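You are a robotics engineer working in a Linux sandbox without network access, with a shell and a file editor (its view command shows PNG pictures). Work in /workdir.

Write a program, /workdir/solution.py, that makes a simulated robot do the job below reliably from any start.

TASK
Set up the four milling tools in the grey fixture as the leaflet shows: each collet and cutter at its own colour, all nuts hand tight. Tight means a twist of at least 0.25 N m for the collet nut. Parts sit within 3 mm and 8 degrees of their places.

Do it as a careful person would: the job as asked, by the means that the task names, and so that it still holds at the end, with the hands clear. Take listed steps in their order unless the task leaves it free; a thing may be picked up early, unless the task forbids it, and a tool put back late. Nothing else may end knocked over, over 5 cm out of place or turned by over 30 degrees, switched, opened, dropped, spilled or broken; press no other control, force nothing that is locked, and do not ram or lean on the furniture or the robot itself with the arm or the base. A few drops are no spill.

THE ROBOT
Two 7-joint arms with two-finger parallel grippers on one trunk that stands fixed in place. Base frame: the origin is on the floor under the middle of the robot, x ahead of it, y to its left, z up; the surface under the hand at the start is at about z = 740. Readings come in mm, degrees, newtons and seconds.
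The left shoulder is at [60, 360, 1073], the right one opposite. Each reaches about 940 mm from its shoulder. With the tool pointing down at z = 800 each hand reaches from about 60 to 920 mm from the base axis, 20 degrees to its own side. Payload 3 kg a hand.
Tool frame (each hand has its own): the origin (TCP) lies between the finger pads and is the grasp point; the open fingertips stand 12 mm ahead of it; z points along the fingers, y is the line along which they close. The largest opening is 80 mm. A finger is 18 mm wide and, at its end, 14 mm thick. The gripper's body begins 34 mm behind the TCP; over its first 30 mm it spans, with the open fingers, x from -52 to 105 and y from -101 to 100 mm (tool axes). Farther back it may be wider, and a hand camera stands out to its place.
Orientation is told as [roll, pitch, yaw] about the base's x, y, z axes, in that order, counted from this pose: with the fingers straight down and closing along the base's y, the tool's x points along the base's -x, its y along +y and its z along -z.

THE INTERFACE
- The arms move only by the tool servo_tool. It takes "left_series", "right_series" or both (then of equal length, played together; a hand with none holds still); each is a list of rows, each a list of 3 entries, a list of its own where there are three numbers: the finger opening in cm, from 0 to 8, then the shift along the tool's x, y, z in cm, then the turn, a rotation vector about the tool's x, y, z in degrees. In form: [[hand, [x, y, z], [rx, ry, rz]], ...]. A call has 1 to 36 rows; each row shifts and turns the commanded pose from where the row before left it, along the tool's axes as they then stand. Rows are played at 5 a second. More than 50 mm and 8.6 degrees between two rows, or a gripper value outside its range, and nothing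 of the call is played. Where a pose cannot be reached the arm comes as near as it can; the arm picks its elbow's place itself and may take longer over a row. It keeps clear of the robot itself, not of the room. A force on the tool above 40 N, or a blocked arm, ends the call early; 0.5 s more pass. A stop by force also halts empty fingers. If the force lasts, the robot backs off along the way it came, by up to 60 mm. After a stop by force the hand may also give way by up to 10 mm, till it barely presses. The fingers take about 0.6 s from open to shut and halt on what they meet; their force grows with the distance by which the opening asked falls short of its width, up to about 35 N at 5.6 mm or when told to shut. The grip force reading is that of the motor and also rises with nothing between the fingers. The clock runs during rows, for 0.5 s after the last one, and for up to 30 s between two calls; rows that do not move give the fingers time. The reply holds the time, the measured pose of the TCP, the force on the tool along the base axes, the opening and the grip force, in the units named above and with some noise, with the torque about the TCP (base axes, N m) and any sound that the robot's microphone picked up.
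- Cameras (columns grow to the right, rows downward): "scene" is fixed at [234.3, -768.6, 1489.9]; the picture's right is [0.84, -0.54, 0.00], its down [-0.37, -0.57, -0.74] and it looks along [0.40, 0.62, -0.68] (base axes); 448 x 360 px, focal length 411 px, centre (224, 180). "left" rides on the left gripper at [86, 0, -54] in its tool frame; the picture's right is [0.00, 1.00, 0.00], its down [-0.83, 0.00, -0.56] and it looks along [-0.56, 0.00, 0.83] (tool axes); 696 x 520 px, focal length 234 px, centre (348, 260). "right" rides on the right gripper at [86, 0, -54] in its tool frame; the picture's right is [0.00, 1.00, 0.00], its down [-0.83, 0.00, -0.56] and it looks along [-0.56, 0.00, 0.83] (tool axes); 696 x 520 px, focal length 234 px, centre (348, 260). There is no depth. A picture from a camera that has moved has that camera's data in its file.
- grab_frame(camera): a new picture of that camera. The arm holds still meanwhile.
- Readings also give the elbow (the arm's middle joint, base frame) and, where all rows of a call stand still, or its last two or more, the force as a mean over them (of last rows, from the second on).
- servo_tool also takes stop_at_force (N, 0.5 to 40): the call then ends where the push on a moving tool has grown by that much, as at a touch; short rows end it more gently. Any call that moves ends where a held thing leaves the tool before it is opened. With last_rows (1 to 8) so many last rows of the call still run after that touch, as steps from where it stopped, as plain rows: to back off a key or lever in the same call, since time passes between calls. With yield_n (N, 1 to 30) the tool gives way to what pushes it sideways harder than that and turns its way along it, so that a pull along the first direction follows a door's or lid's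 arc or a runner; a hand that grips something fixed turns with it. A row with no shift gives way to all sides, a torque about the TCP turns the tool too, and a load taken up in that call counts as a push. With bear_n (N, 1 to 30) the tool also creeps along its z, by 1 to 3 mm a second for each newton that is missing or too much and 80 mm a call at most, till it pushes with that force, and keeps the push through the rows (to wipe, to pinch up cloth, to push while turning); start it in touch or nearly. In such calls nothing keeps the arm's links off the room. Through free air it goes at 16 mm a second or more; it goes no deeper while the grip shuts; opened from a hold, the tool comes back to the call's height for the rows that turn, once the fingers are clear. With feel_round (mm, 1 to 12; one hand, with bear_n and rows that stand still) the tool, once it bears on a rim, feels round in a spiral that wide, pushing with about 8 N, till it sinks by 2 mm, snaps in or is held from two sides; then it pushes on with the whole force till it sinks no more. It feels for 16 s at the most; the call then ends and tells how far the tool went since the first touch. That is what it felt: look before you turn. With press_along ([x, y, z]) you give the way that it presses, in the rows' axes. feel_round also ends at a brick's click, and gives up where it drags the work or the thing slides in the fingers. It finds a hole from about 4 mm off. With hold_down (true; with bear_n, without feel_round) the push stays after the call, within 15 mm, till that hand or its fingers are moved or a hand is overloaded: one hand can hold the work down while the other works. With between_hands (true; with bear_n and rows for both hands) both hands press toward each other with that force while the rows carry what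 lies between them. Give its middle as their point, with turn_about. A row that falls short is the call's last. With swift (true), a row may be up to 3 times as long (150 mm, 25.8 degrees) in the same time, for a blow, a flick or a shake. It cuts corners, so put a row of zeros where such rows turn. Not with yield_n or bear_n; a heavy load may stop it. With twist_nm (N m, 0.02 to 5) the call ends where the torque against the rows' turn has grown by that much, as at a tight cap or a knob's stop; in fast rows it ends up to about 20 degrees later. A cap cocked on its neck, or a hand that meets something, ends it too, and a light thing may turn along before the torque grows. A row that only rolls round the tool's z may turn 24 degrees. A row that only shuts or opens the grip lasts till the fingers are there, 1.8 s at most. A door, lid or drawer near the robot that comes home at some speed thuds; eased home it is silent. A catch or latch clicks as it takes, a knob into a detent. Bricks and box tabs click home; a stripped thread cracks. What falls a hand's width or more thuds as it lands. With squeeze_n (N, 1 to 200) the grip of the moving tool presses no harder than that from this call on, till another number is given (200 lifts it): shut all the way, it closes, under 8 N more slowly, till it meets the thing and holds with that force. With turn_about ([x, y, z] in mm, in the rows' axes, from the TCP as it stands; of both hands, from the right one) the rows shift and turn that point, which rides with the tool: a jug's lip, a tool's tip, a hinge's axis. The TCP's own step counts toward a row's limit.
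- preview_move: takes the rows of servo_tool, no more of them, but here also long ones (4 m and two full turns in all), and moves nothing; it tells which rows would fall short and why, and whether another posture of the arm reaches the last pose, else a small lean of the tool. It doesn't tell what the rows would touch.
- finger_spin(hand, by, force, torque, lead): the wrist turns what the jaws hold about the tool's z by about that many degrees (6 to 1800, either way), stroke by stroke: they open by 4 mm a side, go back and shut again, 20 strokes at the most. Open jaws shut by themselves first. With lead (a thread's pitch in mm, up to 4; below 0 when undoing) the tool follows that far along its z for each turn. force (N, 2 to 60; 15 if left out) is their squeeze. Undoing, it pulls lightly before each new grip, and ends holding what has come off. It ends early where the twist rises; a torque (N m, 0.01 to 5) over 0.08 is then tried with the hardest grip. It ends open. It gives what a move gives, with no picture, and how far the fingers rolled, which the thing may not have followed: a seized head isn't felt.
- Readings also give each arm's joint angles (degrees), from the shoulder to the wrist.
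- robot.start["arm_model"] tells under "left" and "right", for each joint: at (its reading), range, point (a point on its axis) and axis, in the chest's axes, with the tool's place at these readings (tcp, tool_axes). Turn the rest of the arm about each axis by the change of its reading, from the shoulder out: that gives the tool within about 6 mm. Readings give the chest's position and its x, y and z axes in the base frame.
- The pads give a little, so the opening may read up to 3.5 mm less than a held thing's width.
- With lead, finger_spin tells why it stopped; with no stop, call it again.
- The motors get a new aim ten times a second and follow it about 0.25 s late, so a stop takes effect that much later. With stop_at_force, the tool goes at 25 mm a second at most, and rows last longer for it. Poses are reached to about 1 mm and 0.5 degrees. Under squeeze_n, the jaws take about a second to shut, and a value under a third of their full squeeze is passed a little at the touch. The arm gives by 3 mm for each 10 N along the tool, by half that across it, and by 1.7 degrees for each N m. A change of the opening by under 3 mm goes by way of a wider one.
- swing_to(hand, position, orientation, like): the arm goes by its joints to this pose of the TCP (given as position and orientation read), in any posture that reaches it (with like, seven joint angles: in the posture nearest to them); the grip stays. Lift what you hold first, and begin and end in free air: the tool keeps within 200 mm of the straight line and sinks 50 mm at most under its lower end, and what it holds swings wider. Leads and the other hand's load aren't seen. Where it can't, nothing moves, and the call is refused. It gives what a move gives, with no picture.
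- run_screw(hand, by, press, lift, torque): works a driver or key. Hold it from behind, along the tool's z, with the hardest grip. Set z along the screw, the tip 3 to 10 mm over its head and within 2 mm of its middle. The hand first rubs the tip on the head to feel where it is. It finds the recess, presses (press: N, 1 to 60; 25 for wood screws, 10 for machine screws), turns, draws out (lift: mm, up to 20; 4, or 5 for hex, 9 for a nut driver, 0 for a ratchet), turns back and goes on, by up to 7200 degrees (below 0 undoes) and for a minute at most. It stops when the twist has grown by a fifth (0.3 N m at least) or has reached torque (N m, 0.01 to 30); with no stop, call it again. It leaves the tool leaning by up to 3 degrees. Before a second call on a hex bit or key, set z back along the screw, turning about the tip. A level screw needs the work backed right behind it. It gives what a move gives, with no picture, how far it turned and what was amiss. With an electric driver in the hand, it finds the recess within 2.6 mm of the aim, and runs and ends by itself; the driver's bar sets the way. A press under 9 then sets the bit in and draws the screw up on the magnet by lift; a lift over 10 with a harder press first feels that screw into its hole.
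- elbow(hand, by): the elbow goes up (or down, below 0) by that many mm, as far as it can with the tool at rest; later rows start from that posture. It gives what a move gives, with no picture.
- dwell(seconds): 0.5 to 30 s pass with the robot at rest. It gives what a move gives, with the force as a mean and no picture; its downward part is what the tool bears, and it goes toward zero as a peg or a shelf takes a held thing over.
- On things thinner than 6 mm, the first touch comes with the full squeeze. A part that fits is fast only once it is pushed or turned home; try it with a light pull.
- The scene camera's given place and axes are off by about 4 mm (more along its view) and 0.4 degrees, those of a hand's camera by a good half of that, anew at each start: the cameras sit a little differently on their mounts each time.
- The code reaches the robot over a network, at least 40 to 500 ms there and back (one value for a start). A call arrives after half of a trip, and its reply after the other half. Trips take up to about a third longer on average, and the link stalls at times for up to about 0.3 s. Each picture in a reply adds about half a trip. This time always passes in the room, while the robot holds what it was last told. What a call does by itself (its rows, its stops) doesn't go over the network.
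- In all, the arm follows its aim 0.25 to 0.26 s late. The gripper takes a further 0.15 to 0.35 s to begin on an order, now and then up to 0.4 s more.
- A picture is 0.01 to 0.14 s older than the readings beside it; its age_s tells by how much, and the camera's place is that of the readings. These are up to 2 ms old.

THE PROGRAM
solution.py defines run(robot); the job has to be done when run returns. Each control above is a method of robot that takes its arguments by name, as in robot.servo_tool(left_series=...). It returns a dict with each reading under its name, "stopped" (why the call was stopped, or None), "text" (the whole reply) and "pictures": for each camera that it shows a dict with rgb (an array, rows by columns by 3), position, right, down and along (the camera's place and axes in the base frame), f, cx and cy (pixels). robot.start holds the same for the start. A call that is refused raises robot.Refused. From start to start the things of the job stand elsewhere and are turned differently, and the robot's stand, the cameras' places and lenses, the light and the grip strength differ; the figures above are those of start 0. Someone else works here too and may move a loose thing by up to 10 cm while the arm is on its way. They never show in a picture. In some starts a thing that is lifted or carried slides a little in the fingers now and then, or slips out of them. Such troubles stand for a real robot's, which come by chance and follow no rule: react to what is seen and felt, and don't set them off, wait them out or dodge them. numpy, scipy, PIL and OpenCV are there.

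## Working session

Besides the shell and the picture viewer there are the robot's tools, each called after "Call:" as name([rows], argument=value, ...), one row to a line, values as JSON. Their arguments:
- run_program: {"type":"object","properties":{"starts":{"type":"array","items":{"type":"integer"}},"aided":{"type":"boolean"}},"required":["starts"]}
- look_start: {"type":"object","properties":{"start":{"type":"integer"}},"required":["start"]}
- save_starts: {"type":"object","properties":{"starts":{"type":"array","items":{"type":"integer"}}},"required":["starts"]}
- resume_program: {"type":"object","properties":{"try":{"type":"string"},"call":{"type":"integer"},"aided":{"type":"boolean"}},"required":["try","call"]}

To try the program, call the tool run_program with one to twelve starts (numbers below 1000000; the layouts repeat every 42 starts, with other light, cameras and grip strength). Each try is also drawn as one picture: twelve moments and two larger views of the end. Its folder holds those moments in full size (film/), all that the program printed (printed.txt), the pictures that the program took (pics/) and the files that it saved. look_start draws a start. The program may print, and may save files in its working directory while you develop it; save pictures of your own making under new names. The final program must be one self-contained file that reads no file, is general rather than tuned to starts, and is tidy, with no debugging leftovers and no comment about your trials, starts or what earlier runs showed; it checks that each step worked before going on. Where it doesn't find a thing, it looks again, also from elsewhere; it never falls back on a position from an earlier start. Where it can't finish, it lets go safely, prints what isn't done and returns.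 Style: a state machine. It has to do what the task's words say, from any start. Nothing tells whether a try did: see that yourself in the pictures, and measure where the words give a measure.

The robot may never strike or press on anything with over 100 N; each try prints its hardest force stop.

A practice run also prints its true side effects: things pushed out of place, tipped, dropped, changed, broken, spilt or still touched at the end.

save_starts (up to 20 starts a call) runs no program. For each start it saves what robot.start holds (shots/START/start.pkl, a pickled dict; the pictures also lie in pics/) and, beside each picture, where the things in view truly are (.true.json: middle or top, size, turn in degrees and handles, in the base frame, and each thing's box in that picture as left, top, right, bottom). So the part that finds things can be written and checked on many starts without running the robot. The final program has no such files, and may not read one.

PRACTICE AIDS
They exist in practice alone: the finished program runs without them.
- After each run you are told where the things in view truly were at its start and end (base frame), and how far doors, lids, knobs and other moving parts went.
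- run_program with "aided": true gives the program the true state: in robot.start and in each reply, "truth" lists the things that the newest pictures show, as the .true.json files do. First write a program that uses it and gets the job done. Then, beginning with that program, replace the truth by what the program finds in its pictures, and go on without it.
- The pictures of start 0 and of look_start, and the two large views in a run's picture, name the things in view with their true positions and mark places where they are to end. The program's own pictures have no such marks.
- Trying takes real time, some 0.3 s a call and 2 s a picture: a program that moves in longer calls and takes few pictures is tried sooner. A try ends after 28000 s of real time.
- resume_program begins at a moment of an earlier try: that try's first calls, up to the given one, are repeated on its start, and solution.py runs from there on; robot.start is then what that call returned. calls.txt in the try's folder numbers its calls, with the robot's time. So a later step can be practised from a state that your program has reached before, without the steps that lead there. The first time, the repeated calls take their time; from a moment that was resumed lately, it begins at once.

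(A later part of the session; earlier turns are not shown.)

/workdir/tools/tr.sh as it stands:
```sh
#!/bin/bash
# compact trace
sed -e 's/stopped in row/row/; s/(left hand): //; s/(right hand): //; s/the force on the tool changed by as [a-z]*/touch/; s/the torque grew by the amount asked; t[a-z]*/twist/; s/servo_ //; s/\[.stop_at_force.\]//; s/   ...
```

```bash
cd /workdir; cat src/f_job.py
```

```text
# ---------------------------------------------------------------- the job

class State(Enum):
    """Each state is run by the method of Job that it names."""
    SURVEY = "survey"
    CHOOSE = "choose"
    PICK = "pick"
    PUT_DOWN = "put_down"
    INSERT = "insert"
    CHECK = "check"
    PRESS = "press"
    SEAT = "seat"
    TIGHTEN = "tighten"
    RECOVER = "recover"
    FINISH = "finish"
    DONE = None


@dataclass
class Step:
    """A step of the leaflet. Heights are those of the part's origin above the bench."""
    shapes: dict                 # by the station's colour
    mouth: float                 # where its foot meets the top of what is there
    caught: float                # lower than this it is safely in
    seated: float
    touch: float                 # the push that counts as a touch, in N
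    probe: float                 # the opening at which the fingertips meet its top
    fasten: State                # what takes it down the last bit


STEPS = (Step(dict.fromkeys(COLOURS, HOLDER), 146, 92, 74, 8, 12, State.SEAT),
         Step(COLLETS, 149, 135, 125, 3, 8, State.PRESS),
         Step(CUTTERS, 177, 155, 143, 3, 0, State.PRESS),
         Step(dict.fromkeys(COLOURS, NUT), 192, 144, 134, 3, 28, State.TIGHTEN))
FULL_TWIST, PROOF_TWIST = 0.5, 0.33    # N m: what a nut is pulled up with, and what it must then withstand
FINGERTIP = 12.0                 # how far it stands ahead of the TCP

# Where each hand takes its pictures (x, y, z, yaw, lean): first round, and second round if something is missing.
VIEWS = ({"left": [(550, 340, 1000, 0, 15), (790, 340, 1000, 0, 0), (790, 110, 1000, 0, 0), (550, 110, 1000, 0, 15),
                   (680, 20, 960, 70, 10), (680, 20, 960, -70, 10), (720, 20, 960, 180, 10)],
          "right": [(550, -350, 1000, 0, 15), (550, -580, 1000, 0, 15), (790, -580, 1000, 0, 0),
                    (790, -350, 1000, 0, 0), (790, -120, 1000, 0, 0), (550, -120, 1000, 0, 15),
                    (680, -200, 960, -70, 10), (680, -200, 960, 70, 10), (720, -200, 960, 180, 10)]},
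         {"left": [(430, 0, 970, 0, 15), (430, 230, 970, 0, 15), (660, 460, 970, -60, 10), (720, 240, 970, 180, 10),
                   (680, 200, 970, 70, 10)],
          "right": [(430, -230, 970, 0, 15), (430, -470, 970, 0, 15), (660, -660, 970, 60, 10),
                    (720, -430, 970, 180, 10), (680, -400, 970, -70, 10)]})


@dataclass(eq=False)
class Station:
    """A socket of the fixture, with the parts that are in it."""
    colour: Look
    foot: np.ndarray
    parts: list = field(default_factory=list)
    done: int = 0                # how many of them are checked and fast
    tight: bool = False

    def seated(self, step):
        return Body(step.shapes[self.colour], self.foot + UP * step.seated, np.eye(3))


@dataclass
class Target:
    """Where a part is to go: into a station, or onto the bench."""
    origin: np.ndarray
    tilt: float = 0.0
    cost: float = 0.0
    station: Station = None


@dataclass
class Move:
    cost: float = np.inf
    part: Body = None
    arm: Arm = None
    pick: Poses = None
    target: Target = None

    def __bool__(self):
        return self.part is not None


class Bench:
    """What is known of the things on the bench, and what is best done next."""

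    def __init__(self, arms):
        self.arms = arms
        self.fixture = None
        self.furniture = {}
        self.stations, self.loose = [], []
        self.within_reach = set()
        self.failed_picks = []

    def bodies(self, *without):
        fixed = [self.fixture] if self.fixture else []
        stacked = [part for station in self.stations for part in station.parts]
        return [body for body in fixed + list(self.furniture.values()) + stacked + self.loose if body not in without]

    def solids(self, *without):
        return solids_of(self.bodies(*without))

    @property
    def stage(self):
        return min(station.done for station in self.stations)

    def wanted(self, stage):
        """The shapes that a stage still needs, and how many of each."""
        return Counter(STEPS[stage].shapes[station.colour] for station in self.stations if len(station.parts) <= stage)

    def find_fixture(self, shots):
        fixture = find_furniture(FIXTURE, shots, ((300, 950), (-700, 600)))
        if fixture:
            for shot in shots:
                shot.hide_behind(fixture.solids)
            self.fixture = fit(fixture, shots, FLAT, (8, 6, 4, 3, 2, 2), self.arms)
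            self.stations = [Station(colour, self.fixture.at([0, y, 0])) for colour, y in SOCKETS.items()]

    def find_things(self, shots):
        """Find all that can move anew; returns whether nothing is missing."""
        if not self.fixture:
            self.find_fixture(shots)
        if not self.fixture:
            return False
        area = BENCH + self.fixture.origin[:2, None]
        hints, earlier, self.loose, self.furniture = self.loose, self.furniture, [], {}
        for shape in FURNITURE:
            for shot in shots:
                shot.hide_behind(self.solids())
            body = find_furniture(shape, shots, area)
            if body:
                self.furniture[shape] = body
        complete = len(self.furniture) == len(FURNITURE)
        self.furniture = earlier | self.furniture
        if CARRIER in self.furniture:
            hints += [Body(HOLDER, hole, np.eye(3)) for hole in self.furniture[CARRIER].at(CARRIER_HOLES)]
        for stage in (0, 3, 1, 2):
            found = find_parts(self.wanted(stage), shots, self.bodies(), area, hints)
            complete &= len(found) == self.wanted(stage).total()
            self.loose += found
        return complete

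    def review(self, body, shot, shift, turn, axes=np.eye(3), before=()):
        """A body's pose from a close shot, doubted by so much along and about the axes."""
        shot.hide_behind(self.solids(body) + solids_of(before))
        shift, turn = np.array(shift, float), np.array(turn, float)
        return fit(grope(body, [shot], shift, turn, axes), [shot], doubt(shift, turn, axes))

    def sockets_for(self, part, arm):
        """The station that wants this part and is nearest to the arm's side."""
        step = STEPS[self.stage]
        free = [station for station in self.stations
                if len(station.parts) == self.stage and step.shapes[station.colour] is part.shape]
        station = min(free, key=lambda station: np.linalg.norm(station.foot - arm.linkage.points[0]))
        return [Target(station.foot + UP * (step.caught - 2), station=station)]

    def spots_for(self, part, arm):
        """Free places on the bench, handy for both arms, with the ways that the part may rest there."""
        near = self.fixture.origin[0] + BENCH[0, 0] + 90
        spots = grid(np.arange(max(near, 380), 640, 20), np.arange(-300, 301, 20), [TABLE])
        side = np.sign(arm.linkage.points[0, 1])
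        costs = np.linalg.norm(spots[:, :2] - [470, 30 * side], axis=1) / 10 - distance(self.solids(part), spots, 110)
        now = 0 if part.shape.stands else angle_between(part.axis, UP)
        rests = [(tilt, height, abs(tilt - now) / 12) for tilt, height in part.shape.rests
                 if tilt < 180 and (tilt or part.shape.stands)]
        half_laid = (50, -(part.shape.hull @ heading(0, 40)).min(), 30)
        return [Target(spots[costs.argmin()] + UP * height, tilt, cost) for tilt, height, cost in rests + [half_laid]]

    def picks(self, part, solids):
        """The ways to take a part, dearer where a like one has failed."""
        picks = picks_of(part, solids)
        for failed in self.failed_picks:
            apart = np.linalg.norm(picks.places - failed.places, axis=1) / 30
            apart = np.hypot(apart, angle_between(picks.axes[:, :, 2], failed.axes[:, 2]) / 25)
            along = np.sum(picks.axes[:, :, 1] * failed.axes[:, 1], axis=1) ** 2
            picks = picks.charged(4 * along * np.exp(-apart ** 2))
        return picks

    def best_move(self, parts, targets_for, arm_out):
        """The cheapest way to take one of the parts to one of its targets."""
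        best = Move()
        for part in parts:
            solids = self.solids(part)
            with_space = self.picks(part, solids)
            for arm in self.arms:
                picks = in_reach(arm, with_space.charged(float(arm is not arm_out)).under(best.cost), solids)
                targets = targets_for(part, arm)
                for i, target in product(sorted(np.unique(picks.holds, return_index=True)[1]), targets):
                    pick = picks[i]
                    if pick.costs + target.cost < best.cost:
                        held = part.within(pick.places, pick.axes)
                        drops = drops_of(arm, held, pick.widths, target, solids, best.cost - pick.costs)
                        if pick.costs + drops.least < best.cost:
                            best = Move(pick.costs + drops.least, part, arm, pick, target)
        return best

    def pick_cost(self, part, bodies):
        solids = solids_of(bodies)
        picks = picks_of(part, solids)
        return min(in_reach(arm, picks, solids).least for arm in self.arms)

    def stranded(self):
        """Parts of later stages that will be hard to get at once the tools stand in the way."""
        result = []
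        for stage in range(self.stage + 1, len(STEPS)):
            tools = [station.seated(step) for station in self.stations for step in STEPS[:stage + 1]]
            for part in self.loose:
                if part.shape in self.wanted(stage) and part not in self.within_reach:
                    if self.pick_cost(part, [self.fixture, *self.furniture.values(), *tools]) < 6:
                        self.within_reach.add(part)
                    else:
                        result.append(part)
        return result

    def in_the_way(self, parts):
        """The loose parts without which one of these could be taken."""
        return [other for part, other in product(parts, self.loose)
                if other is not part and np.linalg.norm(other.origin - part.origin) < 200
                and np.isfinite(self.pick_cost(part, self.bodies(part, other)))]

    def next_move(self, arm_out):
        """Bring a stranded part forward while that is easy; else fit a part; else move one, or what blocks it."""
        due = [part for part in self.loose if part.shape in self.wanted(self.stage)]
        early = self.best_move(self.stranded(), self.spots_for, arm_out)
        if early.cost < 6:
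            return early
        direct = self.best_move(due, self.sockets_for, arm_out)
        if direct.cost < 10:
            return direct
        aside = self.best_move(due, self.spots_for, arm_out)
        if aside.cost + 6 < direct.cost:
            return aside
        return direct or self.best_move(self.in_the_way(due), self.spots_for, arm_out)


class Job:
    """The state machine."""

    MOST_SETBACKS = 14
    MOST_MOVES = 45
    MOST_TRIES = 4

    def __init__(self, robot):
        self.arms = [Arm(robot, side) for side in ("left", "right")]
        self.bench = Bench(self.arms)
        self.arm = self.arms[0]      # the arm at work
        self.move = Move()
        self.station = None          # the station at work
        self.held = None             # the part in the hand, in the tool's frame
        self.proud = 0.0             # how far the station's newest part stands above its seat
        self.setbacks = self.moves = self.tries = 0

    def run(self):
        state = State.SURVEY
        while state is not State.DONE:
            try:
                state = getattr(self, state.value)()
            except Setback as setback:
                print(f"Setback in {state.value}: {setback}")
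                self.setbacks += 1
                state = State.FINISH if self.setbacks > self.MOST_SETBACKS + 2 else State.RECOVER

    # -------- moving

    def travel(self, arm, posture, place=None, axes=None):
        """Take an arm to a posture, or to a pose straight above it, over all that is known."""
        if place is None:
            place, axes = arm.linkage.pose(posture)
        load = self.held.at(self.held.shape.hull) if self.held and arm is self.arm else np.zeros((0, 3))
        goal = arm.linkage.solve(place[None], axes[None], posture[None], 8)[0][0]
        if np.abs(goal - arm.posture).max() > 20 or np.linalg.norm((place - arm.place)[:2]) > 15:
            start, *stops = route(arm, goal, self.bench.solids(), load)
            climb = arm.linkage.pose(start)[0][2] - arm.place[2]
            if climb > 3:
                arm.glide(arm.place + UP * climb)
            for stop in stops:
                arm.swing(stop)
        if np.linalg.norm(place - arm.place) > 3 or np.linalg.norm(turn_between(arm.axes, axes)) > 2:
            arm.glide(place, axes, step=20)

    def park(self, arm):
        if np.abs(arm.posture - Arm.PARK).max() > 15:
            self.travel(arm, Arm.PARK)

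    def use(self, arm):
        for other in self.arms:
            if other is not arm:
                self.park(other)
        self.arm = arm

    def hover(self, pose, rise=HOVER):
        self.travel(self.arm, pose.postures, pose.places + UP * rise, pose.axes)

    def look_from(self, views):
        """Shots from those of the views that the arm at work reaches."""
        arm, views, shots = self.arm, np.array(views, float), []
        arm.set_fingers(80)
        postures, reached = arm.linkage.postures(views[:, :3], tool_axes(views[:, 3], views[:, 4]))
        for posture in postures[reached]:
            self.travel(arm, posture)
            shots.append(arm.shoot())
        return shots

    def drop_poses(self, target):
        drops = drops_of(self.arm, self.held, self.move.pick.widths, target, self.bench.solids())
        return drops.charged(np.abs(drops.postures - self.arm.posture).max(axis=1) / 200) if len(drops) else drops

    def carry_to(self, target, rise):
        """Bring the held part this high above a target; returns the tool's pose at the target."""
        drops = self.drop_poses(target)
        if not len(drops):
            raise Setback(f"there is no way to set the {self.held.shape.name} down")
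        self.hover(drops[0], rise)
        self.check_hold()
        return drops[0]

    def grip(self, shape, width):
        self.arm.set_fingers(0)
        if not -4.5 < self.arm.width - width < 3:
            raise Setback(f"the {shape.name} is not between the fingers")

    def holds(self):
        return self.held is not None and self.arm.width > 1.5

    def check_hold(self):
        if not self.holds():
            raise Setback(f"the {self.held.shape.name} has slipped out of the hand")

    def let_go(self, opening):
        self.arm.set_fingers(opening)
        self.held = None
        self.arm.rise(HOVER)

    def go_above(self, height, width, roll=None):
        """Bring a hand, fingers straight down and rolled about so far, over this height at the station."""
        handle, target = Body(NUT, np.zeros(3), FINGERS_DOWN), Target(np.r_[self.station.foot[:2], height])
        choices = {}
        for arm in self.arms:
            poses = drops_of(arm, handle, width, target, self.bench.solids(*self.station.parts))
            if len(poses):
                off = arm.linkage.roll(poses.postures) - (arm.linkage.roll(arm.posture) if roll is None else roll)
                choices[arm] = poses.charged(np.abs(off) / 10 + 4 * (arm is not self.arm))[0]
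        if not choices:
            raise Setback(f"the {self.station.colour.name.lower()} socket can't be reached from above")
        self.use(min(choices, key=lambda arm: choices[arm].costs))
        self.hover(choices[self.arm], 55)
        return choices[self.arm]

    def reach_round(self, height, width, roll):
        """Put the open fingers round the station's newest part, with the TCP this high above its origin."""
        part = self.station.parts[-1]
        pose = self.go_above(part.origin[2] + height, width, roll)
        self.arm.set_fingers(width + WIDE)
        if self.arm.glide(pose.places, pose.axes, step=5, stop_at_force=6):
            raise Setback(f"the hand touched something beside the {part.shape.name}")
        self.arm.settle(pose.places, pose.axes, 1.0)
        return pose

    def turn_nut(self, pose, by, step, twist):
        """Roll back to the pose, grip the nut anew and turn it on; returns whether the twist rose that far."""
        arm = self.arm
        arm.opening = pose.widths + WIDE
        ahead = (turn_between(arm.axes, pose.axes)[2] + 20) % 360 - 20
        if ahead > 2:
            arm.roll(-ahead, 24)
        arm.settle(pose.places, pose.axes, 1.3)
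        self.grip(NUT, pose.widths)
        return bool(arm.roll(by, step, twist_nm=twist))

    # -------- the states

    def survey(self):
        """Find the things from above; if any is missing, look from other places as well."""
        shots = []
        for views in VIEWS:
            for arm in sorted(self.arms, key=lambda arm: arm is not self.arm):
                self.use(arm)
                shots += self.look_from(views[arm.side])
            if self.bench.find_things(shots):
                break
        if not self.bench.fixture:
            raise Setback("the fixture is not to be seen")
        return State.CHOOSE

    def choose(self):
        if self.bench.stage == len(STEPS) or self.moves == self.MOST_MOVES:
            return State.FINISH
        self.move = self.bench.next_move(self.arm)
        if not self.move:
            raise Setback("no part that is due can be found and reached")
        self.moves, self.tries, self.station = self.moves + 1, 0, self.move.target.station
        return State.PICK

    def pick(self):
        """Make sure from close by that the part is still there, take it and lift it."""
        arm, planned, pick = self.move.arm, self.move.part, self.move.pick
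        self.use(arm)
        self.hover(pick)
        part = self.bench.review(planned, arm.shoot(), (3, 3, 0.1), (0.1, 0.1, 2))
        if part.grade < THERE or np.linalg.norm(part.origin - planned.origin) > 6:
            raise Setback(f"the {part.shape.name} is no longer where it was")
        place = pick.places + part.origin - planned.origin
        arm.set_fingers(pick.openings)
        arm.settle(place + UP * 45, pick.axes, 1.2)
        self.bench.failed_picks.append(pick)
        if arm.glide(place, pick.axes, step=4, stop_at_force=6) and arm.place[2] > place[2] + 2:
            raise Setback(f"the hand touched something above the {part.shape.name}")
        self.grip(part.shape, pick.widths)
        self.held = part.within(arm.place, arm.axes)
        self.held.origin[1] = planned.within(pick.places, pick.axes).origin[1]
        self.bench.loose.remove(planned)
        arm.rise(HOVER)
        self.check_hold()
        self.bench.failed_picks.pop()
        return State.INSERT if self.station else State.PUT_DOWN

    def look_at_hold(self, shot):
        """Learn how the part sits in the fingers, in case it slid; returns it as it stands in the room."""
        arm = self.arm

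        def seen(swung, shift, pitch):
            part = self.held.carried(np.zeros(3), turned([0, swung, 0])).carried(arm.place, arm.axes)
            return self.bench.review(part, shot, (shift, 0.2, shift), (0.2, pitch, 0.2), arm.axes)

        kept = seen(0, 0.6, 1.2)
        slid = max((seen(swung, 3, 3) for swung in (0, -9, 9, -18, 18)), key=lambda part: part.grade)
        part = slid if slid.grade > kept.grade + (0.14 if self.tries < 2 else 0.03) else kept
        self.held = part.within(arm.place, arm.axes)
        return part

    def lower_onto_bench(self, height, opening):
        """Lower the held part till it rests, at most to a little under this height, and let go."""
        arm = self.arm
        way = self.held.carried(arm.place, arm.axes).origin[2] - height
        arm.glide(arm.place - UP * (way + 1.5), step=3, stop_at_force=7 if self.held.shape is HOLDER else 3)
        part = self.held.carried(arm.place, arm.axes)
        self.let_go(opening)
        return part

    def put_down(self):
        """Set the part on a free spot, from where it can be taken better, and see how it came to rest."""
        pose = self.carry_to(self.move.target, 40)
        part = self.lower_onto_bench(self.move.target.origin[2], pose.openings)
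        shots = self.look_from([(*(part.origin[:2] - 30 * heading(yaw)[:2]), 940, yaw, 10) for yaw in (-70, 0, 70)])
        area = part.origin[:2, None] + [-100, 100]
        found = find_parts({part.shape: 1}, shots, self.bench.bodies(), area, [])
        self.bench.loose += found
        return State.CHOOSE if found else State.SURVEY

    def insert(self):
        """Line the part up over its station by sight, and lower it in by touch."""
        arm, station, step = self.arm, self.station, STEPS[self.station.done]
        self.tries += 1
        if self.tries > self.MOST_TRIES:
            raise Setback(f"the {self.held.shape.name} does not go in")
        pose = self.carry_to(self.move.target, step.mouth + 30 - step.caught)
        shot = arm.shoot()
        part = self.look_at_hold(shot)
        if angle_between(part.axis, UP) > 8:
            return State.INSERT
        centre = station.foot
        if station.parts:
            holder = self.bench.review(station.parts[0], shot, (0.7, 0.7, 0.1), 0.1, before=[part])
            centre = np.r_[holder.origin[:2], TABLE]
        axes = tilting(part.axis, 0) @ arm.axes
        foot, feel = centre - axes @ self.held.origin, min(1 + 3 * self.tries, 10)
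        arm.settle(foot + UP * (step.mouth + 4), axes, 0.7)

        def lands():
            touched = arm.glide(np.r_[arm.place[:2], foot[2] + step.seated - 6], step=2, stop_at_force=step.touch)
            self.check_hold()
            return touched and arm.place[2] < foot[2] + step.caught and np.hypot(*(arm.place - foot)[:2]) < feel + 3

        landed = lands()
        if not landed and arm.place[2] > foot[2] + step.caught:
            arm.hold_still(3, bear_n=8, feel_round=feel, press_along=(-UP @ arm.axes).tolist())
            landed = lands()
        if not landed:
            arm.rise(foot[2] + step.mouth + 30 - arm.place[2])
            return State.INSERT
        self.let_go(pose.openings)
        station.parts.append(station.seated(step))
        self.tries = 0
        return State.CHECK

    def check(self):
        """Feel with the fingertips how high the station's newest part stands."""
        station, step = self.station, STEPS[self.station.done]
        part = station.parts[-1]
        pose = self.go_above(part.origin[2] + part.shape.top + FINGERTIP, step.probe)
        self.arm.set_fingers(step.probe)
        self.arm.glide(pose.places - UP * 7, pose.axes, step=2.5, stop_at_force=4)
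        self.proud = self.arm.place[2] - pose.places[2]
        self.arm.rise(55 - min(self.proud, 0))
        if self.proud < -4:
            station.parts.pop()
            raise Setback(f"the {part.shape.name} is not at its station")
        if self.proud < 3 and (station.tight or part.shape is not NUT):
            station.done += 1
            return State.CHOOSE
        self.tries += 1
        if self.tries > 2 * self.MOST_TRIES:
            return State.FINISH
        return step.fasten if self.proud < step.caught - step.seated else State.PRESS

    def press(self):
        """Work a part that has caught on something down into its place."""
        shape = self.station.parts[-1].shape
        height, width = shape.grips[0][:2]
        self.reach_round(height + 4 + self.proud, width, 45 * (-1) ** self.tries)
        self.grip(shape, width)
        self.arm.rise(1.5)
        self.arm.hold_still(3, bear_n=8, feel_round=4)
        self.let_go(width + WIDE)
        return State.CHECK

    def seat(self):
        """Turn the holder to and fro under a light push until its slots take the keys."""
        pose = self.reach_round(52, 32, -100)
        self.grip(HOLDER, 32)
        for way in (1, 1, 1, -1, -1, -1):
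            if self.arm.roll(66 * way, 2, wait=3, bear_n=10, twist_nm=0.4) or self.arm.place[2] < pose.places[2] - 6:
                break
        self.let_go(32 + WIDE)
        return State.CHECK

    def tighten(self):
        """Run the nut down, pull it tight slowly, and prove it. The hand keeps its height, clear of the cutters."""
        pose = self.reach_round(17, 42, -132)
        for _ in range(9):
            if self.turn_nut(pose, 264, 24, PROOF_TWIST):
                self.turn_nut(pose, 40, 2, FULL_TWIST)
                self.station.tight = self.turn_nut(pose, 14, 1, PROOF_TWIST)
                if self.station.tight:
                    break
        self.let_go(42 + WIDE)
        return State.CHECK

    def recover(self):
        """Free the hand; then see to the station at work, or look at everything anew."""
        arm, station = self.arm, self.station
        if self.holds():
            arm.rise(20)
            targets = self.bench.spots_for(self.held.carried(arm.place, arm.axes), arm)
            self.move = replace(self.move, target=min(targets, key=lambda target: self.drop_poses(target).least))
            return State.PUT_DOWN
        if self.held and station and np.hypot(*(self.held.carried(arm.place, arm.axes).origin - station.foot)[:2]) < 20:
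            station.parts.append(station.seated(STEPS[station.done]))
        self.let_go(arm.width + WIDE)
        if self.setbacks > self.MOST_SETBACKS:
            return State.FINISH
        return State.CHECK if station and len(station.parts) > station.done else State.SURVEY

    def finish(self):
        """Let go, draw both arms back, and tell what is not done."""
        try:
            if self.held:
                self.lower_onto_bench(TABLE, self.arm.width + NARROW)
            for arm in self.arms:
                self.park(arm)
        except Setback as setback:
            print(f"The arms are not drawn back: {setback}")
        if not self.bench.stations:
            print("Not done: nothing is set up, as the fixture was not found.")
        for station in self.bench.stations:
            missing = [step.shapes[station.colour].name for step in STEPS[station.done:]]
            if missing:
                print(f"Not done at the {station.colour.name.lower()} socket: {', '.join(missing)}.")
        return State.DONE


def run(robot):
    Job(robot).run()
```

```bash
cd /workdir; ls -la runs/017_start12 runs/017_start15 | head -40; cat runs/017_start15/printed.txt | head -30; tools/tr.sh runs/017_start15 | grep -v -e '^ *[0-9.]* *tool' | head -150
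```

```text
runs/017_start12:
total 35384
drwxr-xr-x  4 agent agent     4096 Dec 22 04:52 .
drwxr-xr-x 29 agent agent     4096 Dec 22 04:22 ..
-rw-r--r--  1 agent agent    16952 Jan  1  1970 calls.txt
drwxr-xr-x  2 agent agent     4096 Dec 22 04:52 film
-rw-r--r--  1 agent agent  1273428 Jan  1  1970 film.png
-rw-r--r--  1 agent agent 34553506 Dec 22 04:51 log.pkl
drwxr-xr-x  2 agent agent     4096 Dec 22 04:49 pics
-rw-r--r--  1 agent agent       61 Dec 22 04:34 printed.txt
-rw-r--r--  1 agent agent   172988 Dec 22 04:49 reviews.pkl
-rw-r--r--  1 agent agent    80715 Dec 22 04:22 solution.py
-rw-r--r--  1 agent agent     3708 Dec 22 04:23 state0054.pkl
-rw-r--r--  1 agent agent     3708 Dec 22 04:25 state0088.pkl
-rw-r--r--  1 agent agent     3708 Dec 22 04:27 state0130.pkl
-rw-r--r--  1 agent agent     3708 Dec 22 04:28 state0158.pkl
-rw-r--r--  1 agent agent     3708 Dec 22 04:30 state0199.pkl
-rw-r--r--  1 agent agent     3708 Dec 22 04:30 state0224.pkl
-rw-r--r--  1 agent agent     3709 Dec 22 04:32 state0264.pkl
-rw-r--r--  1 agent agent     3709 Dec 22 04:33 state0284.pkl
-rw-r--r--  1 agent agent     3709 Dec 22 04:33 state0304.pkl
-rw-r--r--  1 agent agent     3709 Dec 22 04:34 state0327.pkl
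-rw-r--r--  1 agent agent     3709 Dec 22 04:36 state0384.pkl
-rw-r--r--  1 agent agent     3709 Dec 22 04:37 state0408.pkl
-rw-r--r--  1 agent agent     3709 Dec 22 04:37 state0430.pkl
-rw-r--r--  1 agent agent     3709 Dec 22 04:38 state0454.pkl
-rw-r--r--  1 agent agent     3709 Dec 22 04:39 state0475.pkl
-rw-r--r--  1 agent agent     3709 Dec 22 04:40 state0498.pkl
-rw-r--r--  1 agent agent     3709 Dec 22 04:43 state0557.pkl
-rw-r--r--  1 agent agent     3709 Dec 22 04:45 state0616.pkl
-rw-r--r--  1 agent agent     3709 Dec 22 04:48 state0681.pkl
-rw-r--r--  1 agent agent     3709 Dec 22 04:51 state0742.pkl
-rw-r--r--  1 agent agent    19245 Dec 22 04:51 trace.txt

runs/017_start15:
total 54316
drwxr-xr-x  4 agent agent     4096 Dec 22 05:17 .
drwxr-xr-x 29 agent agent     4096 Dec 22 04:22 ..
-rw-r--r--  1 agent agent    29941 Jan  1  1970 calls.txt
drwxr-xr-x  2 agent agent     4096 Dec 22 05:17 film
Setback in put_down: the left arm was stopped: stopped in row 4 (left hand): the held thing left the tool; the commanded pose is now the measured one
Setback in pick: the blue cutter has slipped out of the hand
Setback in pick: the collet nut has slipped out of the hand
#0 t=0 survey
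 found 3 16 least 0.56 [array([ 0.4, 1.2, 0.8, 0.1, -0.2, 0.1]), array([-1.9, 2.5, 2.9, 0.4, 0.1, 0. ])]
#54 t=77 pick holder [472.3 58.6 763.5] right cost 2.8 w32 lean 40 BLUE
 see #58 holder g=0.66 moved [ 1.6 -0.2 0.1] 0.0 err [0.9 0.4 0.5] tilt 90.1/90
#64 t=124 insert
 see #70 holder g=0.66 (kept 0.45 slid 0.66) moved [-5. 3.4 1.2] 9.0 err [ 0.5 -0.4 0.2] tilt 8.9/9
#70 t=132 insert
 see #73 holder g=0.66 (kept 0.66 slid 0.66) moved [-0.1 -0.2 0. ] 0.1 err [ 0.6 -0.2 0.2] tilt 0.1/0
 #78 row 36 touch z 862.5 F [0.6, -0.7, -2.9] w 31.6 
#80 t=152 check
 #83 row 21 touch z 891.9 F [0.7, 0.0, 0.2] w 12.7 
 proud 7.9 err [ 0.9 -0.1 -7. ] tilt 0.0/0
#84 t=162 seat
 #90 ['twist_nm'] None z 865.6 F [-3.1, -2.5, 10.6] w 30.8 
 #91 ['twist_nm'] row 28 twist z 854.4 F [0.0, -1.4, 0.5] w 31.5 
#93 t=190 check
 #96 row 24 touch z 884.1 F [-0.5, -0.2, 0.8] w 11.4 
 proud 0.1 err [-0.1 -0.1 -0. ] tilt 0.0/0
#97 t=200 pick holder [819.5 316.1 763.2] left cost 4.6 w32 lean 0 aside
 see #104 holder g=0.64 moved [0.6 0.1 0. ] 0.2 err [-0.9 1.2 0.3] tilt 90.1/90
#110 t=229 put_down
 #114 [] row 4 the held thing left the tool; the comman z 803.7 F [-0.3, 0.2, -0.2] w 0.0 
 SETBACK the left arm was stopped: row 4 the held thing left the tool; the commanded pose is now the measured one
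#114 t=238 recover
#116 t=242 survey
 found 3 15 least 0.58 [array([ 0.4, 1.2, 0.8, 0.1, -0.2, 0.1]), array([-1.9, 2.5, 2.9, 0.4, 0.1, 0. ])]
#168 t=316 pick holder [434.2 44.4 761. ] right cost 1.8 w32 lean 34 GREEN
 see #173 holder g=0.68 moved [ 1.3 -0.3 -0.1] 0.3 err [ 0.6 0.1 -0.1] tilt 74.7/74
#181 t=359 insert
 see #186 holder g=0.68 (kept 0.68 slid 0.68) moved [0.4 0.1 0.8] 0.3 err [ 0.3 -0.2 0.6] tilt 0.1/1
 #190 row 3 touch z 861.6 F [0.5, -0.4, -2.8] w 31.5 
#192 t=382 check
 #196 row 22 touch z 891.7 F [1.1, 0.2, 0.6] w 11.1 
 proud 7.7 err [ 0.6 -0.7 -7. ] tilt 0.0/0
#197 t=394 seat
 #203 ['twist_nm'] None z 865.3 F [-1.0, -1.8, 9.0] w 30.9 
 #204 ['twist_nm'] row 35 twist z 854.3 F [0.2, 0.0, 0.9] w 30.3 
#206 t=423 check
 #209 row 24 touch z 884.2 F [0.3, -0.2, -0.3] w 11.7 
 proud 0.2 err [-0.4 0.3 -0. ] tilt 0.0/0
#210 t=433 pick holder [830.1 177.9 762.9] left cost 4.9 w28 lean 20 aside
 see #217 holder g=0.74 moved [ 0.1 -0.4 0.1] 0.1 err [-0.8 0.4 0. ] tilt 90.1/90
#223 t=461 put_down
 rests [460.9 21.3 762.7] 0.72 err [-1.1 0.3 -0.3] tilt 90.1/90
#241 t=491 pick holder [460.9 21.3 762.7] left cost 2.8 w32 lean 40 RED
 see #246 holder g=0.69 moved [ 0.1 -0. 0.1] 0.1 err [-1. 0.2 -0.1] tilt 90.2/90
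#253 t=514 insert
 see #259 holder g=0.63 (kept 0.63 slid 0.65) moved [-1.8 -0.5 0.1] 4.1 err [-0.3 1.4 0.3] tilt 4.3/5
 #264 row 36 touch z 861.3 F [-0.3, -0.3, -4.4] w 31.2 
#266 t=539 check
 #269 row 21 touch z 891.9 F [1.0, 0.2, 0.5] w 11.5 
 proud 7.9 err [ 0.1 2.1 -7. ] tilt 0.0/0
#270 t=549 seat
 #276 ['twist_nm'] None z 865.1 F [0.3, 0.9, 8.8] w 30.4 
 #277 ['twist_nm'] None z 862.0 F [2.5, -3.3, 5.0] w 30.4 
 #278 ['twist_nm'] row 8 twist z 856.4 F [0.9, 0.4, 2.5] w 30.8 
#280 t=584 check
 #283 row 24 touch z 884.3 F [0.6, 0.7, -0.2] w 11.9 
 proud 0.3 err [-0.9 1.1 0. ] tilt 0.0/0
#284 t=594 pick holder [549.9 170. 763.3] left cost 5.4 w16 lean 40 aside
 see #289 holder g=0.68 moved [ 0.1 -0.3 0.1] 0.3 err [-0.9 0.7 0.4] tilt 90.0/90
#295 t=613 put_down
 #300 row 15 touch z 796.4 F [0.1, 0.0, -3.1] w 16.2 
 rests [460.2 21.9 764.3] 0.71 err [-0.8 0.9 -0.7] tilt 90.2/90
#312 t=638 pick holder [460.2 21.9 764.3] left cost 3.3 w32 lean 40 YELLOW
 see #317 holder g=0.69 moved [0.2 0.1 0.1] 0.1 err [-0.6 1. -0.7] tilt 90.1/90
#322 t=658 insert
 see #328 holder g=0.66 (kept 0.66 slid 0.67) moved [-1.7 -0.9 -1.2] 2.6 err [-0.7 0.4 -0. ] tilt 2.5/3
 #334 row 3 touch z 863.8 F [1.2, -0.2, -4.6] w 30.6 
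#336 t=686 check
 #339 row 22 touch z 891.3 F [1.0, -0.2, 0.3] w 12.4 
 proud 7.3 err [-1.6 0.7 -6. ] tilt 0.0/4
#340 t=697 seat
 #350 ['twist_nm'] row 25 twist z 855.4 F [1.3, 0.3, -0.5] w 31.1 
#352 t=725 check
 #355 row 25 touch z 884.0 F [-0.6, -0.4, -0.7] w 12.2 
 proud -0.0 err [-0.6 0.7 0. ] tilt 0.0/0
#356 t=735 pick yellow collet [ 481.5 -131.7 756.9] left cost 0.6 w24 lean 0 YELLOW
 see #359 yellow collet g=0.59 moved [-0.4 0.4 0.1] 0.1 err [-0.9 0.7 0. ] tilt 0.2/0
#365 t=751 insert
 see #369 yellow collet g=0.52 (kept 0.52 slid 0.53) moved [ 0.5 2.3 -1.1] 0.6 err [ 0.8 1.9 -0.7] tilt 0.8/0
 see #369 holder g=0.61 moved [ 0.2 0.4 -0.2] 0.2 err [-0.5 1.1 -0.2] tilt 0.2/0
 #374 row 15 touch z 885.0 F [0.9, 0.4, -0.7] w 23.6 
#376 t=768 check
 #379 row 24 touch z 894.2 F [-0.2, 0.5, -0.3] w 7.1 
 proud 0.2 err [-0.6 0.7 0. ] tilt 0.0/0
#380 t=778 pick green collet [ 789.9 -286.6 756.8] right cost 2.8 w24 lean 10 GREEN
 see #386 green collet g=0.58 moved [ 0.7 -0.8 -0.1] 0.0 err [ 0.7 0.5 -0.3] tilt 0.0/0
#391 t=800 insert
 see #395 green collet g=0.52 (kept 0.52 slid 0.54) moved [ 0. -0. 0.1] 0.5 err [ 0.2 -0. 0.3] tilt 0.4/1
 see #395 holder g=0.59 moved [0.6 0.6 0. ] 0.1 err [0.2 0.9 0. ] tilt 0.1/0
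 #398 row 14 touch z 885.8 F [0.2, -0.4, 1.0] w 23.1 
#400 t=814 check
 #403 row 26 touch z 894.3 F [0.5, -0.5, -0.6] w 8.7 
 proud 0.3 err [ 0.6 0.3 -0. ] tilt 0.0/0
#404 t=824 pick red collet [696.5 -99.2 757.1] right cost 2.2 w24 lean 20 RED
 see #409 red collet g=0.59 moved [ 1. -0.4 0. ] 0.1 err [0.5 0.4 0.1] tilt 0.2/0
#414 t=842 insert
 see #419 red collet g=0.55 (kept 0.55 slid 0.56) moved [-0.9 0.5 0.1] 0.4 err [-0.7 0.8 -0.2] tilt 0.3/1
 see #419 holder g=0.57 moved [ 1.4 -0.3 -0. ] 0.1 err [ 0.5 0.8 -0. ] tilt 0.1/0
 #422 row 16 touch z 886.5 F [-0.4, 1.2, -0.1] w 23.8 
#424 t=858 check
 #427 row 24 touch z 894.3 F [0.4, -0.7, 0.4] w 7.3 
 proud 0.3 err [-1.9 0.1 0. ] tilt 0.0/0
#428 t=868 pick blue collet [ 666.9 -267.6 750.7] right cost 17.4 w34 lean 12 aside
 see #432 blue collet g=0.55 moved [ 0.5 -0.4 0.2] 0.7 err [ 0.3 0.1 -0.1] tilt 83.9/83
#437 t=883 put_down
 #441 row 15 touch z 760.3 F [0.5, -0.1, -0.4] w 34.1 
 rests [461.9 -40.1 750.1] 0.64 err [ 0.9 0.9 -0.9] tilt 82.6/83
#454 t=911 pick blue collet [461.9 -40.1 750.1] left cost 6.0 w24 lean 33 BLUE
 see #461 blue collet g=0.57 moved [-1.3 -0.3 0.1] 0.1 err [-0.4 0.6 -0.8] tilt 82.7/83
#466 t=937 insert
 see #472 blue collet g=0.49 (kept 0.49 slid 0.58) moved [ 0.1 0.5 -0.6] 1.8 err [-0.9 -0.4 0.2] tilt 2.0/1
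 see #472 holder g=0.64 moved [-0.7 1.1 0.1] 0.1 err [-0.8 0.9 0. ] tilt 0.1/0
 #477 row 14 touch z 886.6 F [-0.1, 0.3, 0.1] w 24.1 
#479 t=956 check
 #482 row 24 touch z 894.1 F [-0.9, 0.1, 0.3] w 7.5 
 proud 0.1 err [-0.1 -1.1 -0. ] tilt 0.0/0
#483 t=967 pick blue cutter [ 700.4 -372.4 781. ] right cost 1.5 w15.6 lean 0 BLUE
 see #488 blue cutter g=0.66 moved [-0.1 0. -0. ] 0.0 err [ 1.3 0.7 -0. ] tilt 0.1/0
 SETBACK the blue cutter has slipped out of the hand
#494 t=992 recover
#496 t=995 survey
 found 3 8 least 0.62 [array([ 0.4, 1.2, 0.8, 0.1, -0.2, 0.1]), array([-1.9, 2.5, 2.9, 0.4, 0.1, 0. ])]
#547 t=1067 pick green cutter [ 581.3 -390.7 780.9] right cost 1.5 w11.4 lean 0 GREEN
 see #552 green cutter g=0.67 moved [ 0.7 -0.9 -0.1] 0.1 err [ 1. 0.3 -0.2] tilt 0.1/0
#557 t=1098 insert
 see #561 green cutter g=0.65 (kept 0.65 slid 0.65) moved [ 0.6 0.8 -0.2] 0.5 err [ 0.1 1. -0. ] tilt 0.6/0
 see #561 holder g=0.48 moved [0.8 0.4 0. ] 0.2 err [0.4 0.7 0. ] tilt 0.2/0
 #566 row 22 touch z 904.0 F [-0.2, 0.0, 0.0] w 10.9 
#568 t=1116 check
 #571 row 25 touch z 930.1 F [0.2, -0.4, 0.7] w 0.0 
 proud 0.1 err [-1.4 -0.7 -0. ] tilt 0.0/0
#572 t=1126 pick yellow cutter [ 759.7 -362.7 781. ] right cost 0.5 w14 lean 0 YELLOW
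 see #575 yellow cutter g=0.68 moved [ 0.4 -0.7 -0.2] 0.1 err [1.1 0.6 0.3] tilt 0.0/0
#580 t=1143 insert
 see #584 yellow cutter g=0.60 (kept 0.60 slid 0.63) moved [0.4 0.3 0.3] 0.3 err [1. 0.6 0.2] tilt 0.4/0
 see #584 holder g=0.51 moved [1.2 0.4 0. ] 0.2 err [0.6 1. 0. ] tilt 0.2/0
 #589 row 4 touch z 936.0 F [-0.2, 1.0, -0.3] w 12.4 
 #590 ['feel_round'] row 3 it sank and bears again, or is held fro z 899.6 F [-0.5, 0.0, 0.5] w 13.3 
 #591 row 2 touch z 899.6 F [-0.2, -0.1, 0.0] w 13.3 
#593 t=1174 check
 #596 row 26 touch z 931.3 F [-0.4, -0.6, 0.4] w 0.0 
 proud 0.3 err [0.4 0.7 0.5] tilt 0.0/0
#597 t=1184 pick blue cutter [ 700.3 -372. 781. ] right cost 0.5 w15.6 lean 0 BLUE
 see #600 blue cutter g=0.65 moved [ 0.3 -0.4 -0.1] 0.3 err [ 1.6 0.6 -0.1] tilt 0.3/0
#606 t=1200 insert
 see #610 blue cutter g=0.58 (kept 0.58 slid 0.54) moved [ 0.9 -0. -0.3] 0.9 err [ 1.8 0.2 -0.7] tilt 0.8/1
 see #610 holder g=0.54 moved [0.8 0.8 0.3] 0.2 err [0.7 0.7 0.3] tilt 0.2/0
 #615 row 22 touch z 902.5 F [-0.3, 0.0, -0.1] w 15.0 
```

```bash
cd /workdir; cat tools/dev.py; cat src/c_arm.py
```

```text
# ---- dev shim
import pickle as _pk, time as _tm, traceback as _tb
np.set_printoptions(precision=1,suppress=True,linewidth=170)
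class _Log:
    def __init__(s,r):
        s._r=r; s.start=r.start; s.Refused=r.Refused; s.f=open('log.pkl','wb'); s.truth=r.start.get('truth'); s.n=0; s.last=r.start
        s._w('start',{},r.start)
    def _w(s,name,k,rep):
        rep=dict(rep)
        if 'pictures' in rep: rep['pictures']={c:{**p,'rgb':cv2.imencode('.png',p['rgb'])[1]} for c,p in rep['pictures'].items()}
        _pk.dump((name,k,rep),s.f); s.f.flush()
    def __getattr__(s,name):
        def f(**k):
            try: rep=getattr(s._r,name)(**k)
            except s.Refused as e:
                s._w(name,k,{'refused':str(e)}); raise
            s.n+=1; s._w(name,k,rep); s.truth=rep.get('truth',s.truth)
            if 't' in rep: s.last=rep
            if name!='grab_frame' and (rep.get('stopped') or 'feel_round' in k or name=='finger_spin' or 'twist_nm' in k):
                h=k.get('hand') or ('left' if 'left_series' in k else 'right')
                _t('      #%d'%s.n,name[:6],[x for x in k if x in Arm.STOPS],str(rep['stopped'])[:70],'z',rep[h+'_position'][2],'F',rep[h+'_contact_force'],'w',rep[h+'_gripper_width'],rep.get('fingers rolled',''))
            if rep.get('sound') or rep.get('sounds'): _t('      #%d sound'%s.n,rep.get('sound') or rep.get('sounds'))
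            return rep
        return f
_T=open('trace.txt','w')
def _t(*a): print(*a,file=_T,flush=True)
_N={'ball nose cutter':'red cutter','taper cutter':'yellow cutter','end cutter':'green cutter','roughing cutter':'blue cutter'}
def _err(b):
    c=[t for t in _L.truth or [] if _N.get(t['name'],t['name'])==b.shape.name]
    if not c: return ''
    t=min(c,key=lambda t:np.linalg.norm(t['centre']-b.origin))
    o=b.at([0,0,t['size'][2]/2-35]) if 'cutter' in t['name'] else b.origin
    return f"err {o-t['centre']} tilt {angle_between(b.axis,UP):.1f}/{t['tilt']}"
def _wrap(name):
    f=getattr(Job,name)
    def g(s):
        m=s.move
        _t(f"#{_L.n} t={_L.last['t']:.0f} cpu={_tm.process_time():.0f} {name}",*([m.part.shape.name,m.part.origin,m.arm.side,f'cost {m.cost:.1f} w{m.pick.widths} lean {angle_between(m.pick.axes[:,2],-UP):.0f}',m.target.station.colour.name if m.target.station else 'aside'] if name=='pick' else []))
        if name=='choose': _pk.dump((_L.n,[(b.shape.name,b.origin,b.axes) for b in s.bench.bodies()],[(x.done,len(x.parts)) for x in s.bench.stations],[a.mount_error for a in s.arms]),open('state%04d.pkl'%_L.n,'wb'))
        try: r=f(s)
        except Setback as e: _t('   SETBACK',e); raise
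        if name=='check': _t(f'   proud {s.proud:.1f}',_err(s.station.parts[-1]))
        if name=='put_down' and r is State.CHOOSE: _t('   rests',s.bench.loose[-1].origin,round(s.bench.loose[-1].grade,2),_err(s.bench.loose[-1]))
        if name=='survey': _t('   found',len(s.bench.furniture),len(s.bench.loose),'least',min([round(b.grade,2) for b in s.bench.loose],default=0),[a.mount_error for a in s.arms])
        return r
    setattr(Job,name,g)
for _s in State:
    if _s.value: _wrap(_s.value)
_review=Bench.review; _quiet=[0]
def _rec(s,body,shot,r,a,k,tag=''):
    _t(f'   see #{_L.n} {body.shape.name} g={r.grade:.2f}{tag} moved',r.origin-body.origin,f'{angle_between(r.axis,body.axis):.1f}',_err(r))
    _pk.dump((_L.n,(body.shape.name,body.origin,body.axes),[(b.shape.name,b.origin,b.axes) for b in s.bodies(body)+list(k.get('before',()))],a,shot.arm.mount_error),_RV); _RV.flush()
def _rv(s,body,shot,*a,**k):
    r=_review(s,body,shot,*a,**k)
    if _quiet[0]: _quiet.append((body,r,a,k))
    else: _rec(s,body,shot,r,a,k)
    return r
_lah=Job.look_at_hold
def _lh(s,shot):
    _quiet[:]=[1]; r=_lah(s,shot); q=_quiet[1:]; _quiet[:]=[0]
    _rec(s.bench,q[0][0],shot,r,q[0][2],q[0][3],f' (kept {q[0][1].grade:.2f} slid {max(x[1].grade for x in q[1:]):.2f})'); return r
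Job.look_at_hold=_lh
_RV=open('reviews.pkl','wb')
Bench.review=_rv
def run(robot):
    global _L
    _L=_Log(robot); job=Job(_L); Job.MOST_SETBACKS=4
    if 'RESUME' in globals():
        SH={s.name:s for s in [FIXTURE,*FURNITURE,HOLDER,NUT,*COLLETS.values(),*CUTTERS.values()]}
        n,B,done,me=_pk.loads(RESUME); B=[Body(SH[a],o,x) for a,o,x in B]; b=job.bench; b.fixture=B.pop(0)
        while B and B[0].shape in FURNITURE: x=B.pop(0); b.furniture[x.shape]=x
        for (c,y),(d,np_) in zip(SOCKETS.items(),done):
            st=Station(c,b.fixture.at([0,y,0]),[B.pop(0) for _ in range(np_)],d); b.stations.append(st)
            if d: st.foot[:2]=st.parts[-1].origin[:2]
        b.loose=B
        for a,m in zip(job.arms,me): a.mount_error=m
        job.arm=max(job.arms,key=lambda a:np.abs(a.posture-Arm.PARK).max())
        sv=Job.survey
        def first(s): Job.survey=sv; return State.CHOOSE
        Job.survey=first
    try: job.run()
    except Exception: _t(_tb.format_exc()); print(_tb.format_exc()[-600:])
    _t(f"end #{_L.n} t={_L.last['t']:.0f} cpu={_tm.process_time():.0f} setbacks {job.setbacks}")
# ---------------------------------------------------------------- arms

class Linkage:
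    """The kinematics of one arm, for many postures at a time."""

    REST = np.array([0.0, 20.0, 0.0, 100.0, 0.0, 60.0, -45.0])
    HOME = np.array([0.0, -5.0, 0.0, 115.0, 0.0, 70.0, 0.0])
    STIFFNESS = np.array([0.1, 0.1, 1.0, 0.0, 0.4, 0.1, 0.05])
    STRAIGHT_ELBOW = 35.0
    LEVER = 300.0

    def __init__(self, model, chest):
        self.zero = np.array(model["at"])
        self.low, self.high = (np.array(model["range"]) + [7, -7]).T
        self.low[3] = self.STRAIGHT_ELBOW
        self.points = np.array(model["point"]) + chest
        self.lines = unit(model["axis"])
        self.tcp = np.array(model["tcp"]) + chest
        self.axes = Rotation.from_matrix(np.array(model["tool_axes"]).T).as_matrix()

    def forward(self, q):
        """The TCP, the tool's axes, and each joint's point and direction."""
        angle = np.radians(q - self.zero)[:, :, None, None]
        turn, shift = np.tile(np.eye(3), (len(q), 1, 1)), np.zeros((len(q), 3))
        points, lines = [], []
        for j, (point, line) in enumerate(zip(self.points, self.lines)):
            points.append(turn @ point + shift)
            lines.append(turn @ line)
            k = np.cross(np.eye(3), line)
            turn = turn @ (np.eye(3) + np.sin(angle[:, j]) * k + (1 - np.cos(angle[:, j])) * (k @ k))
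            shift = points[-1] - turn @ point
        return turn @ self.tcp + shift, turn @ self.axes, np.stack(points, 1), np.stack(lines, 1)

    def pose(self, posture):
        return tuple(column[0] for column in self.forward(posture[None])[:2])

    def roll(self, q):
        """How far postures have the tool rolled about its z from the middle of the wrist's range."""
        return (q[..., 6] - self.REST[6]) * np.sign(self.lines[6] @ self.axes[:, 2])

    def solve(self, place, axes, q, rounds, relax=0):
        """Postures for the poses, starting from q, and which of them get there."""
        for i in range(rounds):
            tcp, now, points, lines = self.forward(q)
            error = np.hstack([(place - tcp) / self.LEVER, np.radians(turn_between(now, axes))])
            jac = np.concatenate([np.cross(lines, tcp[:, None] - points) / self.LEVER, lines], axis=2)
            pull = np.radians(self.REST - q) * self.STIFFNESS * (0.3 if i < relax else 0.0)
            step = pull
            for _ in range(2):
                wanted = error - np.einsum("nji,nj->ni", jac, pull)
                gram = np.einsum("nji,njk->nik", jac, jac) + 1e-3 * np.eye(6)
                step = pull + (jac @ np.linalg.solve(gram, wanted[..., None]))[..., 0]
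                stuck = ((q <= self.low) & (step < 0)) | ((q >= self.high) & (step > 0))
                jac, pull = jac * ~stuck[..., None], pull * ~stuck
            step = np.degrees(step)
            step /= np.maximum(1, np.abs(step).max(axis=1, keepdims=True) / 25)
            q = np.clip(q + step, self.low, self.high)
        tcp, now = self.forward(q)[:2]
        near = np.linalg.norm(place - tcp, axis=1) < 0.7
        return q, near & (np.linalg.norm(turn_between(now, axes), axis=1) < 0.3)

    def postures(self, place, axes):
        """An easy posture for each pose, and which of the poses can be reached."""
        seeds = np.tile(self.REST, (len(place), 1))
        reach = place - self.points[0]
        seeds[:, 0] = np.degrees(np.arctan2(reach[:, 1], reach[:, 0])) * np.sign(self.lines[0, 2])
        best, gap = seeds.copy(), np.full(len(place), np.inf)
        for roll in np.linspace(self.low[6], self.high[6], 9):
            seeds[:, 6] = roll
            off = np.linalg.norm(turn_between(self.forward(seeds)[1], axes), axis=1)
            best[off < gap], gap = seeds[off < gap], np.minimum(off, gap)
        return self.solve(place, axes, best, 26, relax=16)

    def strain(self, q):
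        """How awkward postures are: near the joints' ends, or with the elbow swung out."""
        room = np.minimum(q - self.low, self.high - q)
        return (np.maximum(0, 1 - room / 20) ** 2).sum(axis=1) * 2 + (q[:, 2] / 50) ** 2


class Arm:
    """One arm with its gripper and camera."""

    PARK = np.array([-45.0, -10.0, 0.0, 125.0, 0.0, 65.0, -45.0])
    STOPS = {"stop_at_force", "twist_nm", "feel_round"}

    def __init__(self, robot, side):
        self.robot, self.side = robot, side
        self.reply = robot.start
        self.linkage = Linkage(robot.start["arm_model"][side], np.array(robot.start["chest position"]))
        self.opening = min(80.0, self.reading("gripper_width"))
        self.mount_error = np.zeros(6)

    def reading(self, name):
        return np.array(self.reply[f"{self.side}_{name}"], float)

    @property
    def place(self):
        return self.reading("position")

    @property
    def axes(self):
        return Rotation.from_euler("xyz", self.reading("orientation"), degrees=True).as_matrix() @ FINGERS_DOWN

    @property
    def posture(self):
        return self.reading("joint angles")

    @property
    def width(self):
        return float(self.reading("gripper_width"))

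    def call(self, control, **arguments):
        """Use one of the robot's controls; returns why it was stopped, if a stop was asked for."""
        try:
            self.reply = getattr(self.robot, control)(**arguments)
        except self.robot.Refused as refusal:
            raise Setback(f"{control} was refused: {refusal}") from refusal
        if self.reply["stopped"] and not self.STOPS & arguments.keys():
            raise Setback(f"the {self.side} arm was stopped: {self.reply['stopped']}")
        return self.reply["stopped"]

    def play(self, steps, **options):
        """Play (shift, turn) steps along the tool's axes."""
        rows = [[float(self.opening) / 10, [float(v) / 10 for v in shift], [float(v) for v in turn]]
                for shift, turn in steps]
        for i in range(0, len(rows), 36):
            stopped = self.call("servo_tool", **{f"{self.side}_series": rows[i:i + 36]}, **options)
            if stopped:
                return stopped
        return None

    def hold_still(self, rows=1, **options):
        return self.play([(np.zeros(3), np.zeros(3))] * rows, **options)

    def set_fingers(self, opening):
        self.opening = min(80.0, opening)
        self.hold_still()

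    def glide(self, place, axes=None, step=30.0, **options):
        """Move the tool along a straight line, by so many mm a row."""
        start = self.axes
        shift = place - self.place
        turn = np.zeros(3) if axes is None else start.T @ turn_between(start, axes)
        n = int(max(1, np.ceil(np.linalg.norm(shift) / step), np.ceil(np.linalg.norm(turn) / 8)))
        return self.play([((start @ turned(turn * i / n)).T @ shift / n, turn / n) for i in range(n)], **options)

    def roll(self, by, step, wait=1, **options):
        """Wait so many rows, then roll the tool about its z by so many degrees a row."""
        n = int(np.ceil(abs(by) / step))
        return self.play([(np.zeros(3), np.zeros(3))] * wait + [(np.zeros(3), UP * by / n)] * n, **options)

    def rise(self, by):
        self.glide(self.place + UP * by, step=15)

    def settle(self, place, axes, within=0.5):
        """Go to a pose close by, and take out what is left of the error."""
        for _ in range(4):
            if np.linalg.norm(place - self.place) < within and np.linalg.norm(turn_between(self.axes, axes)) < 0.6:
                return
            self.glide(place, axes, step=15)
        if np.linalg.norm(place - self.place) > 3:
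            raise Setback(f"the {self.side} arm falls short")

    def swing(self, q):
        """Go to a posture by the joints, in legs short enough to keep near the straight way."""
        start = self.posture
        legs = int(np.ceil(np.abs((q - start) * [1, 1, 1, 1, 1, 1, 0.4]).max() / 60))
        for i in range(1, legs + 1):
            via = start + (q - start) * i / legs
            place, axes = self.linkage.pose(via)
            angles = Rotation.from_matrix(axes @ FINGERS_DOWN).as_euler("xyz", degrees=True)
            self.call("swing_to", hand=self.side, position=place.tolist(), orientation=angles.tolist(),
                      like=via.tolist())

    def shoot(self):
        self.hold_still()
        return Shot(self, self.robot.grab_frame(camera=self.side)["pictures"][self.side])
```

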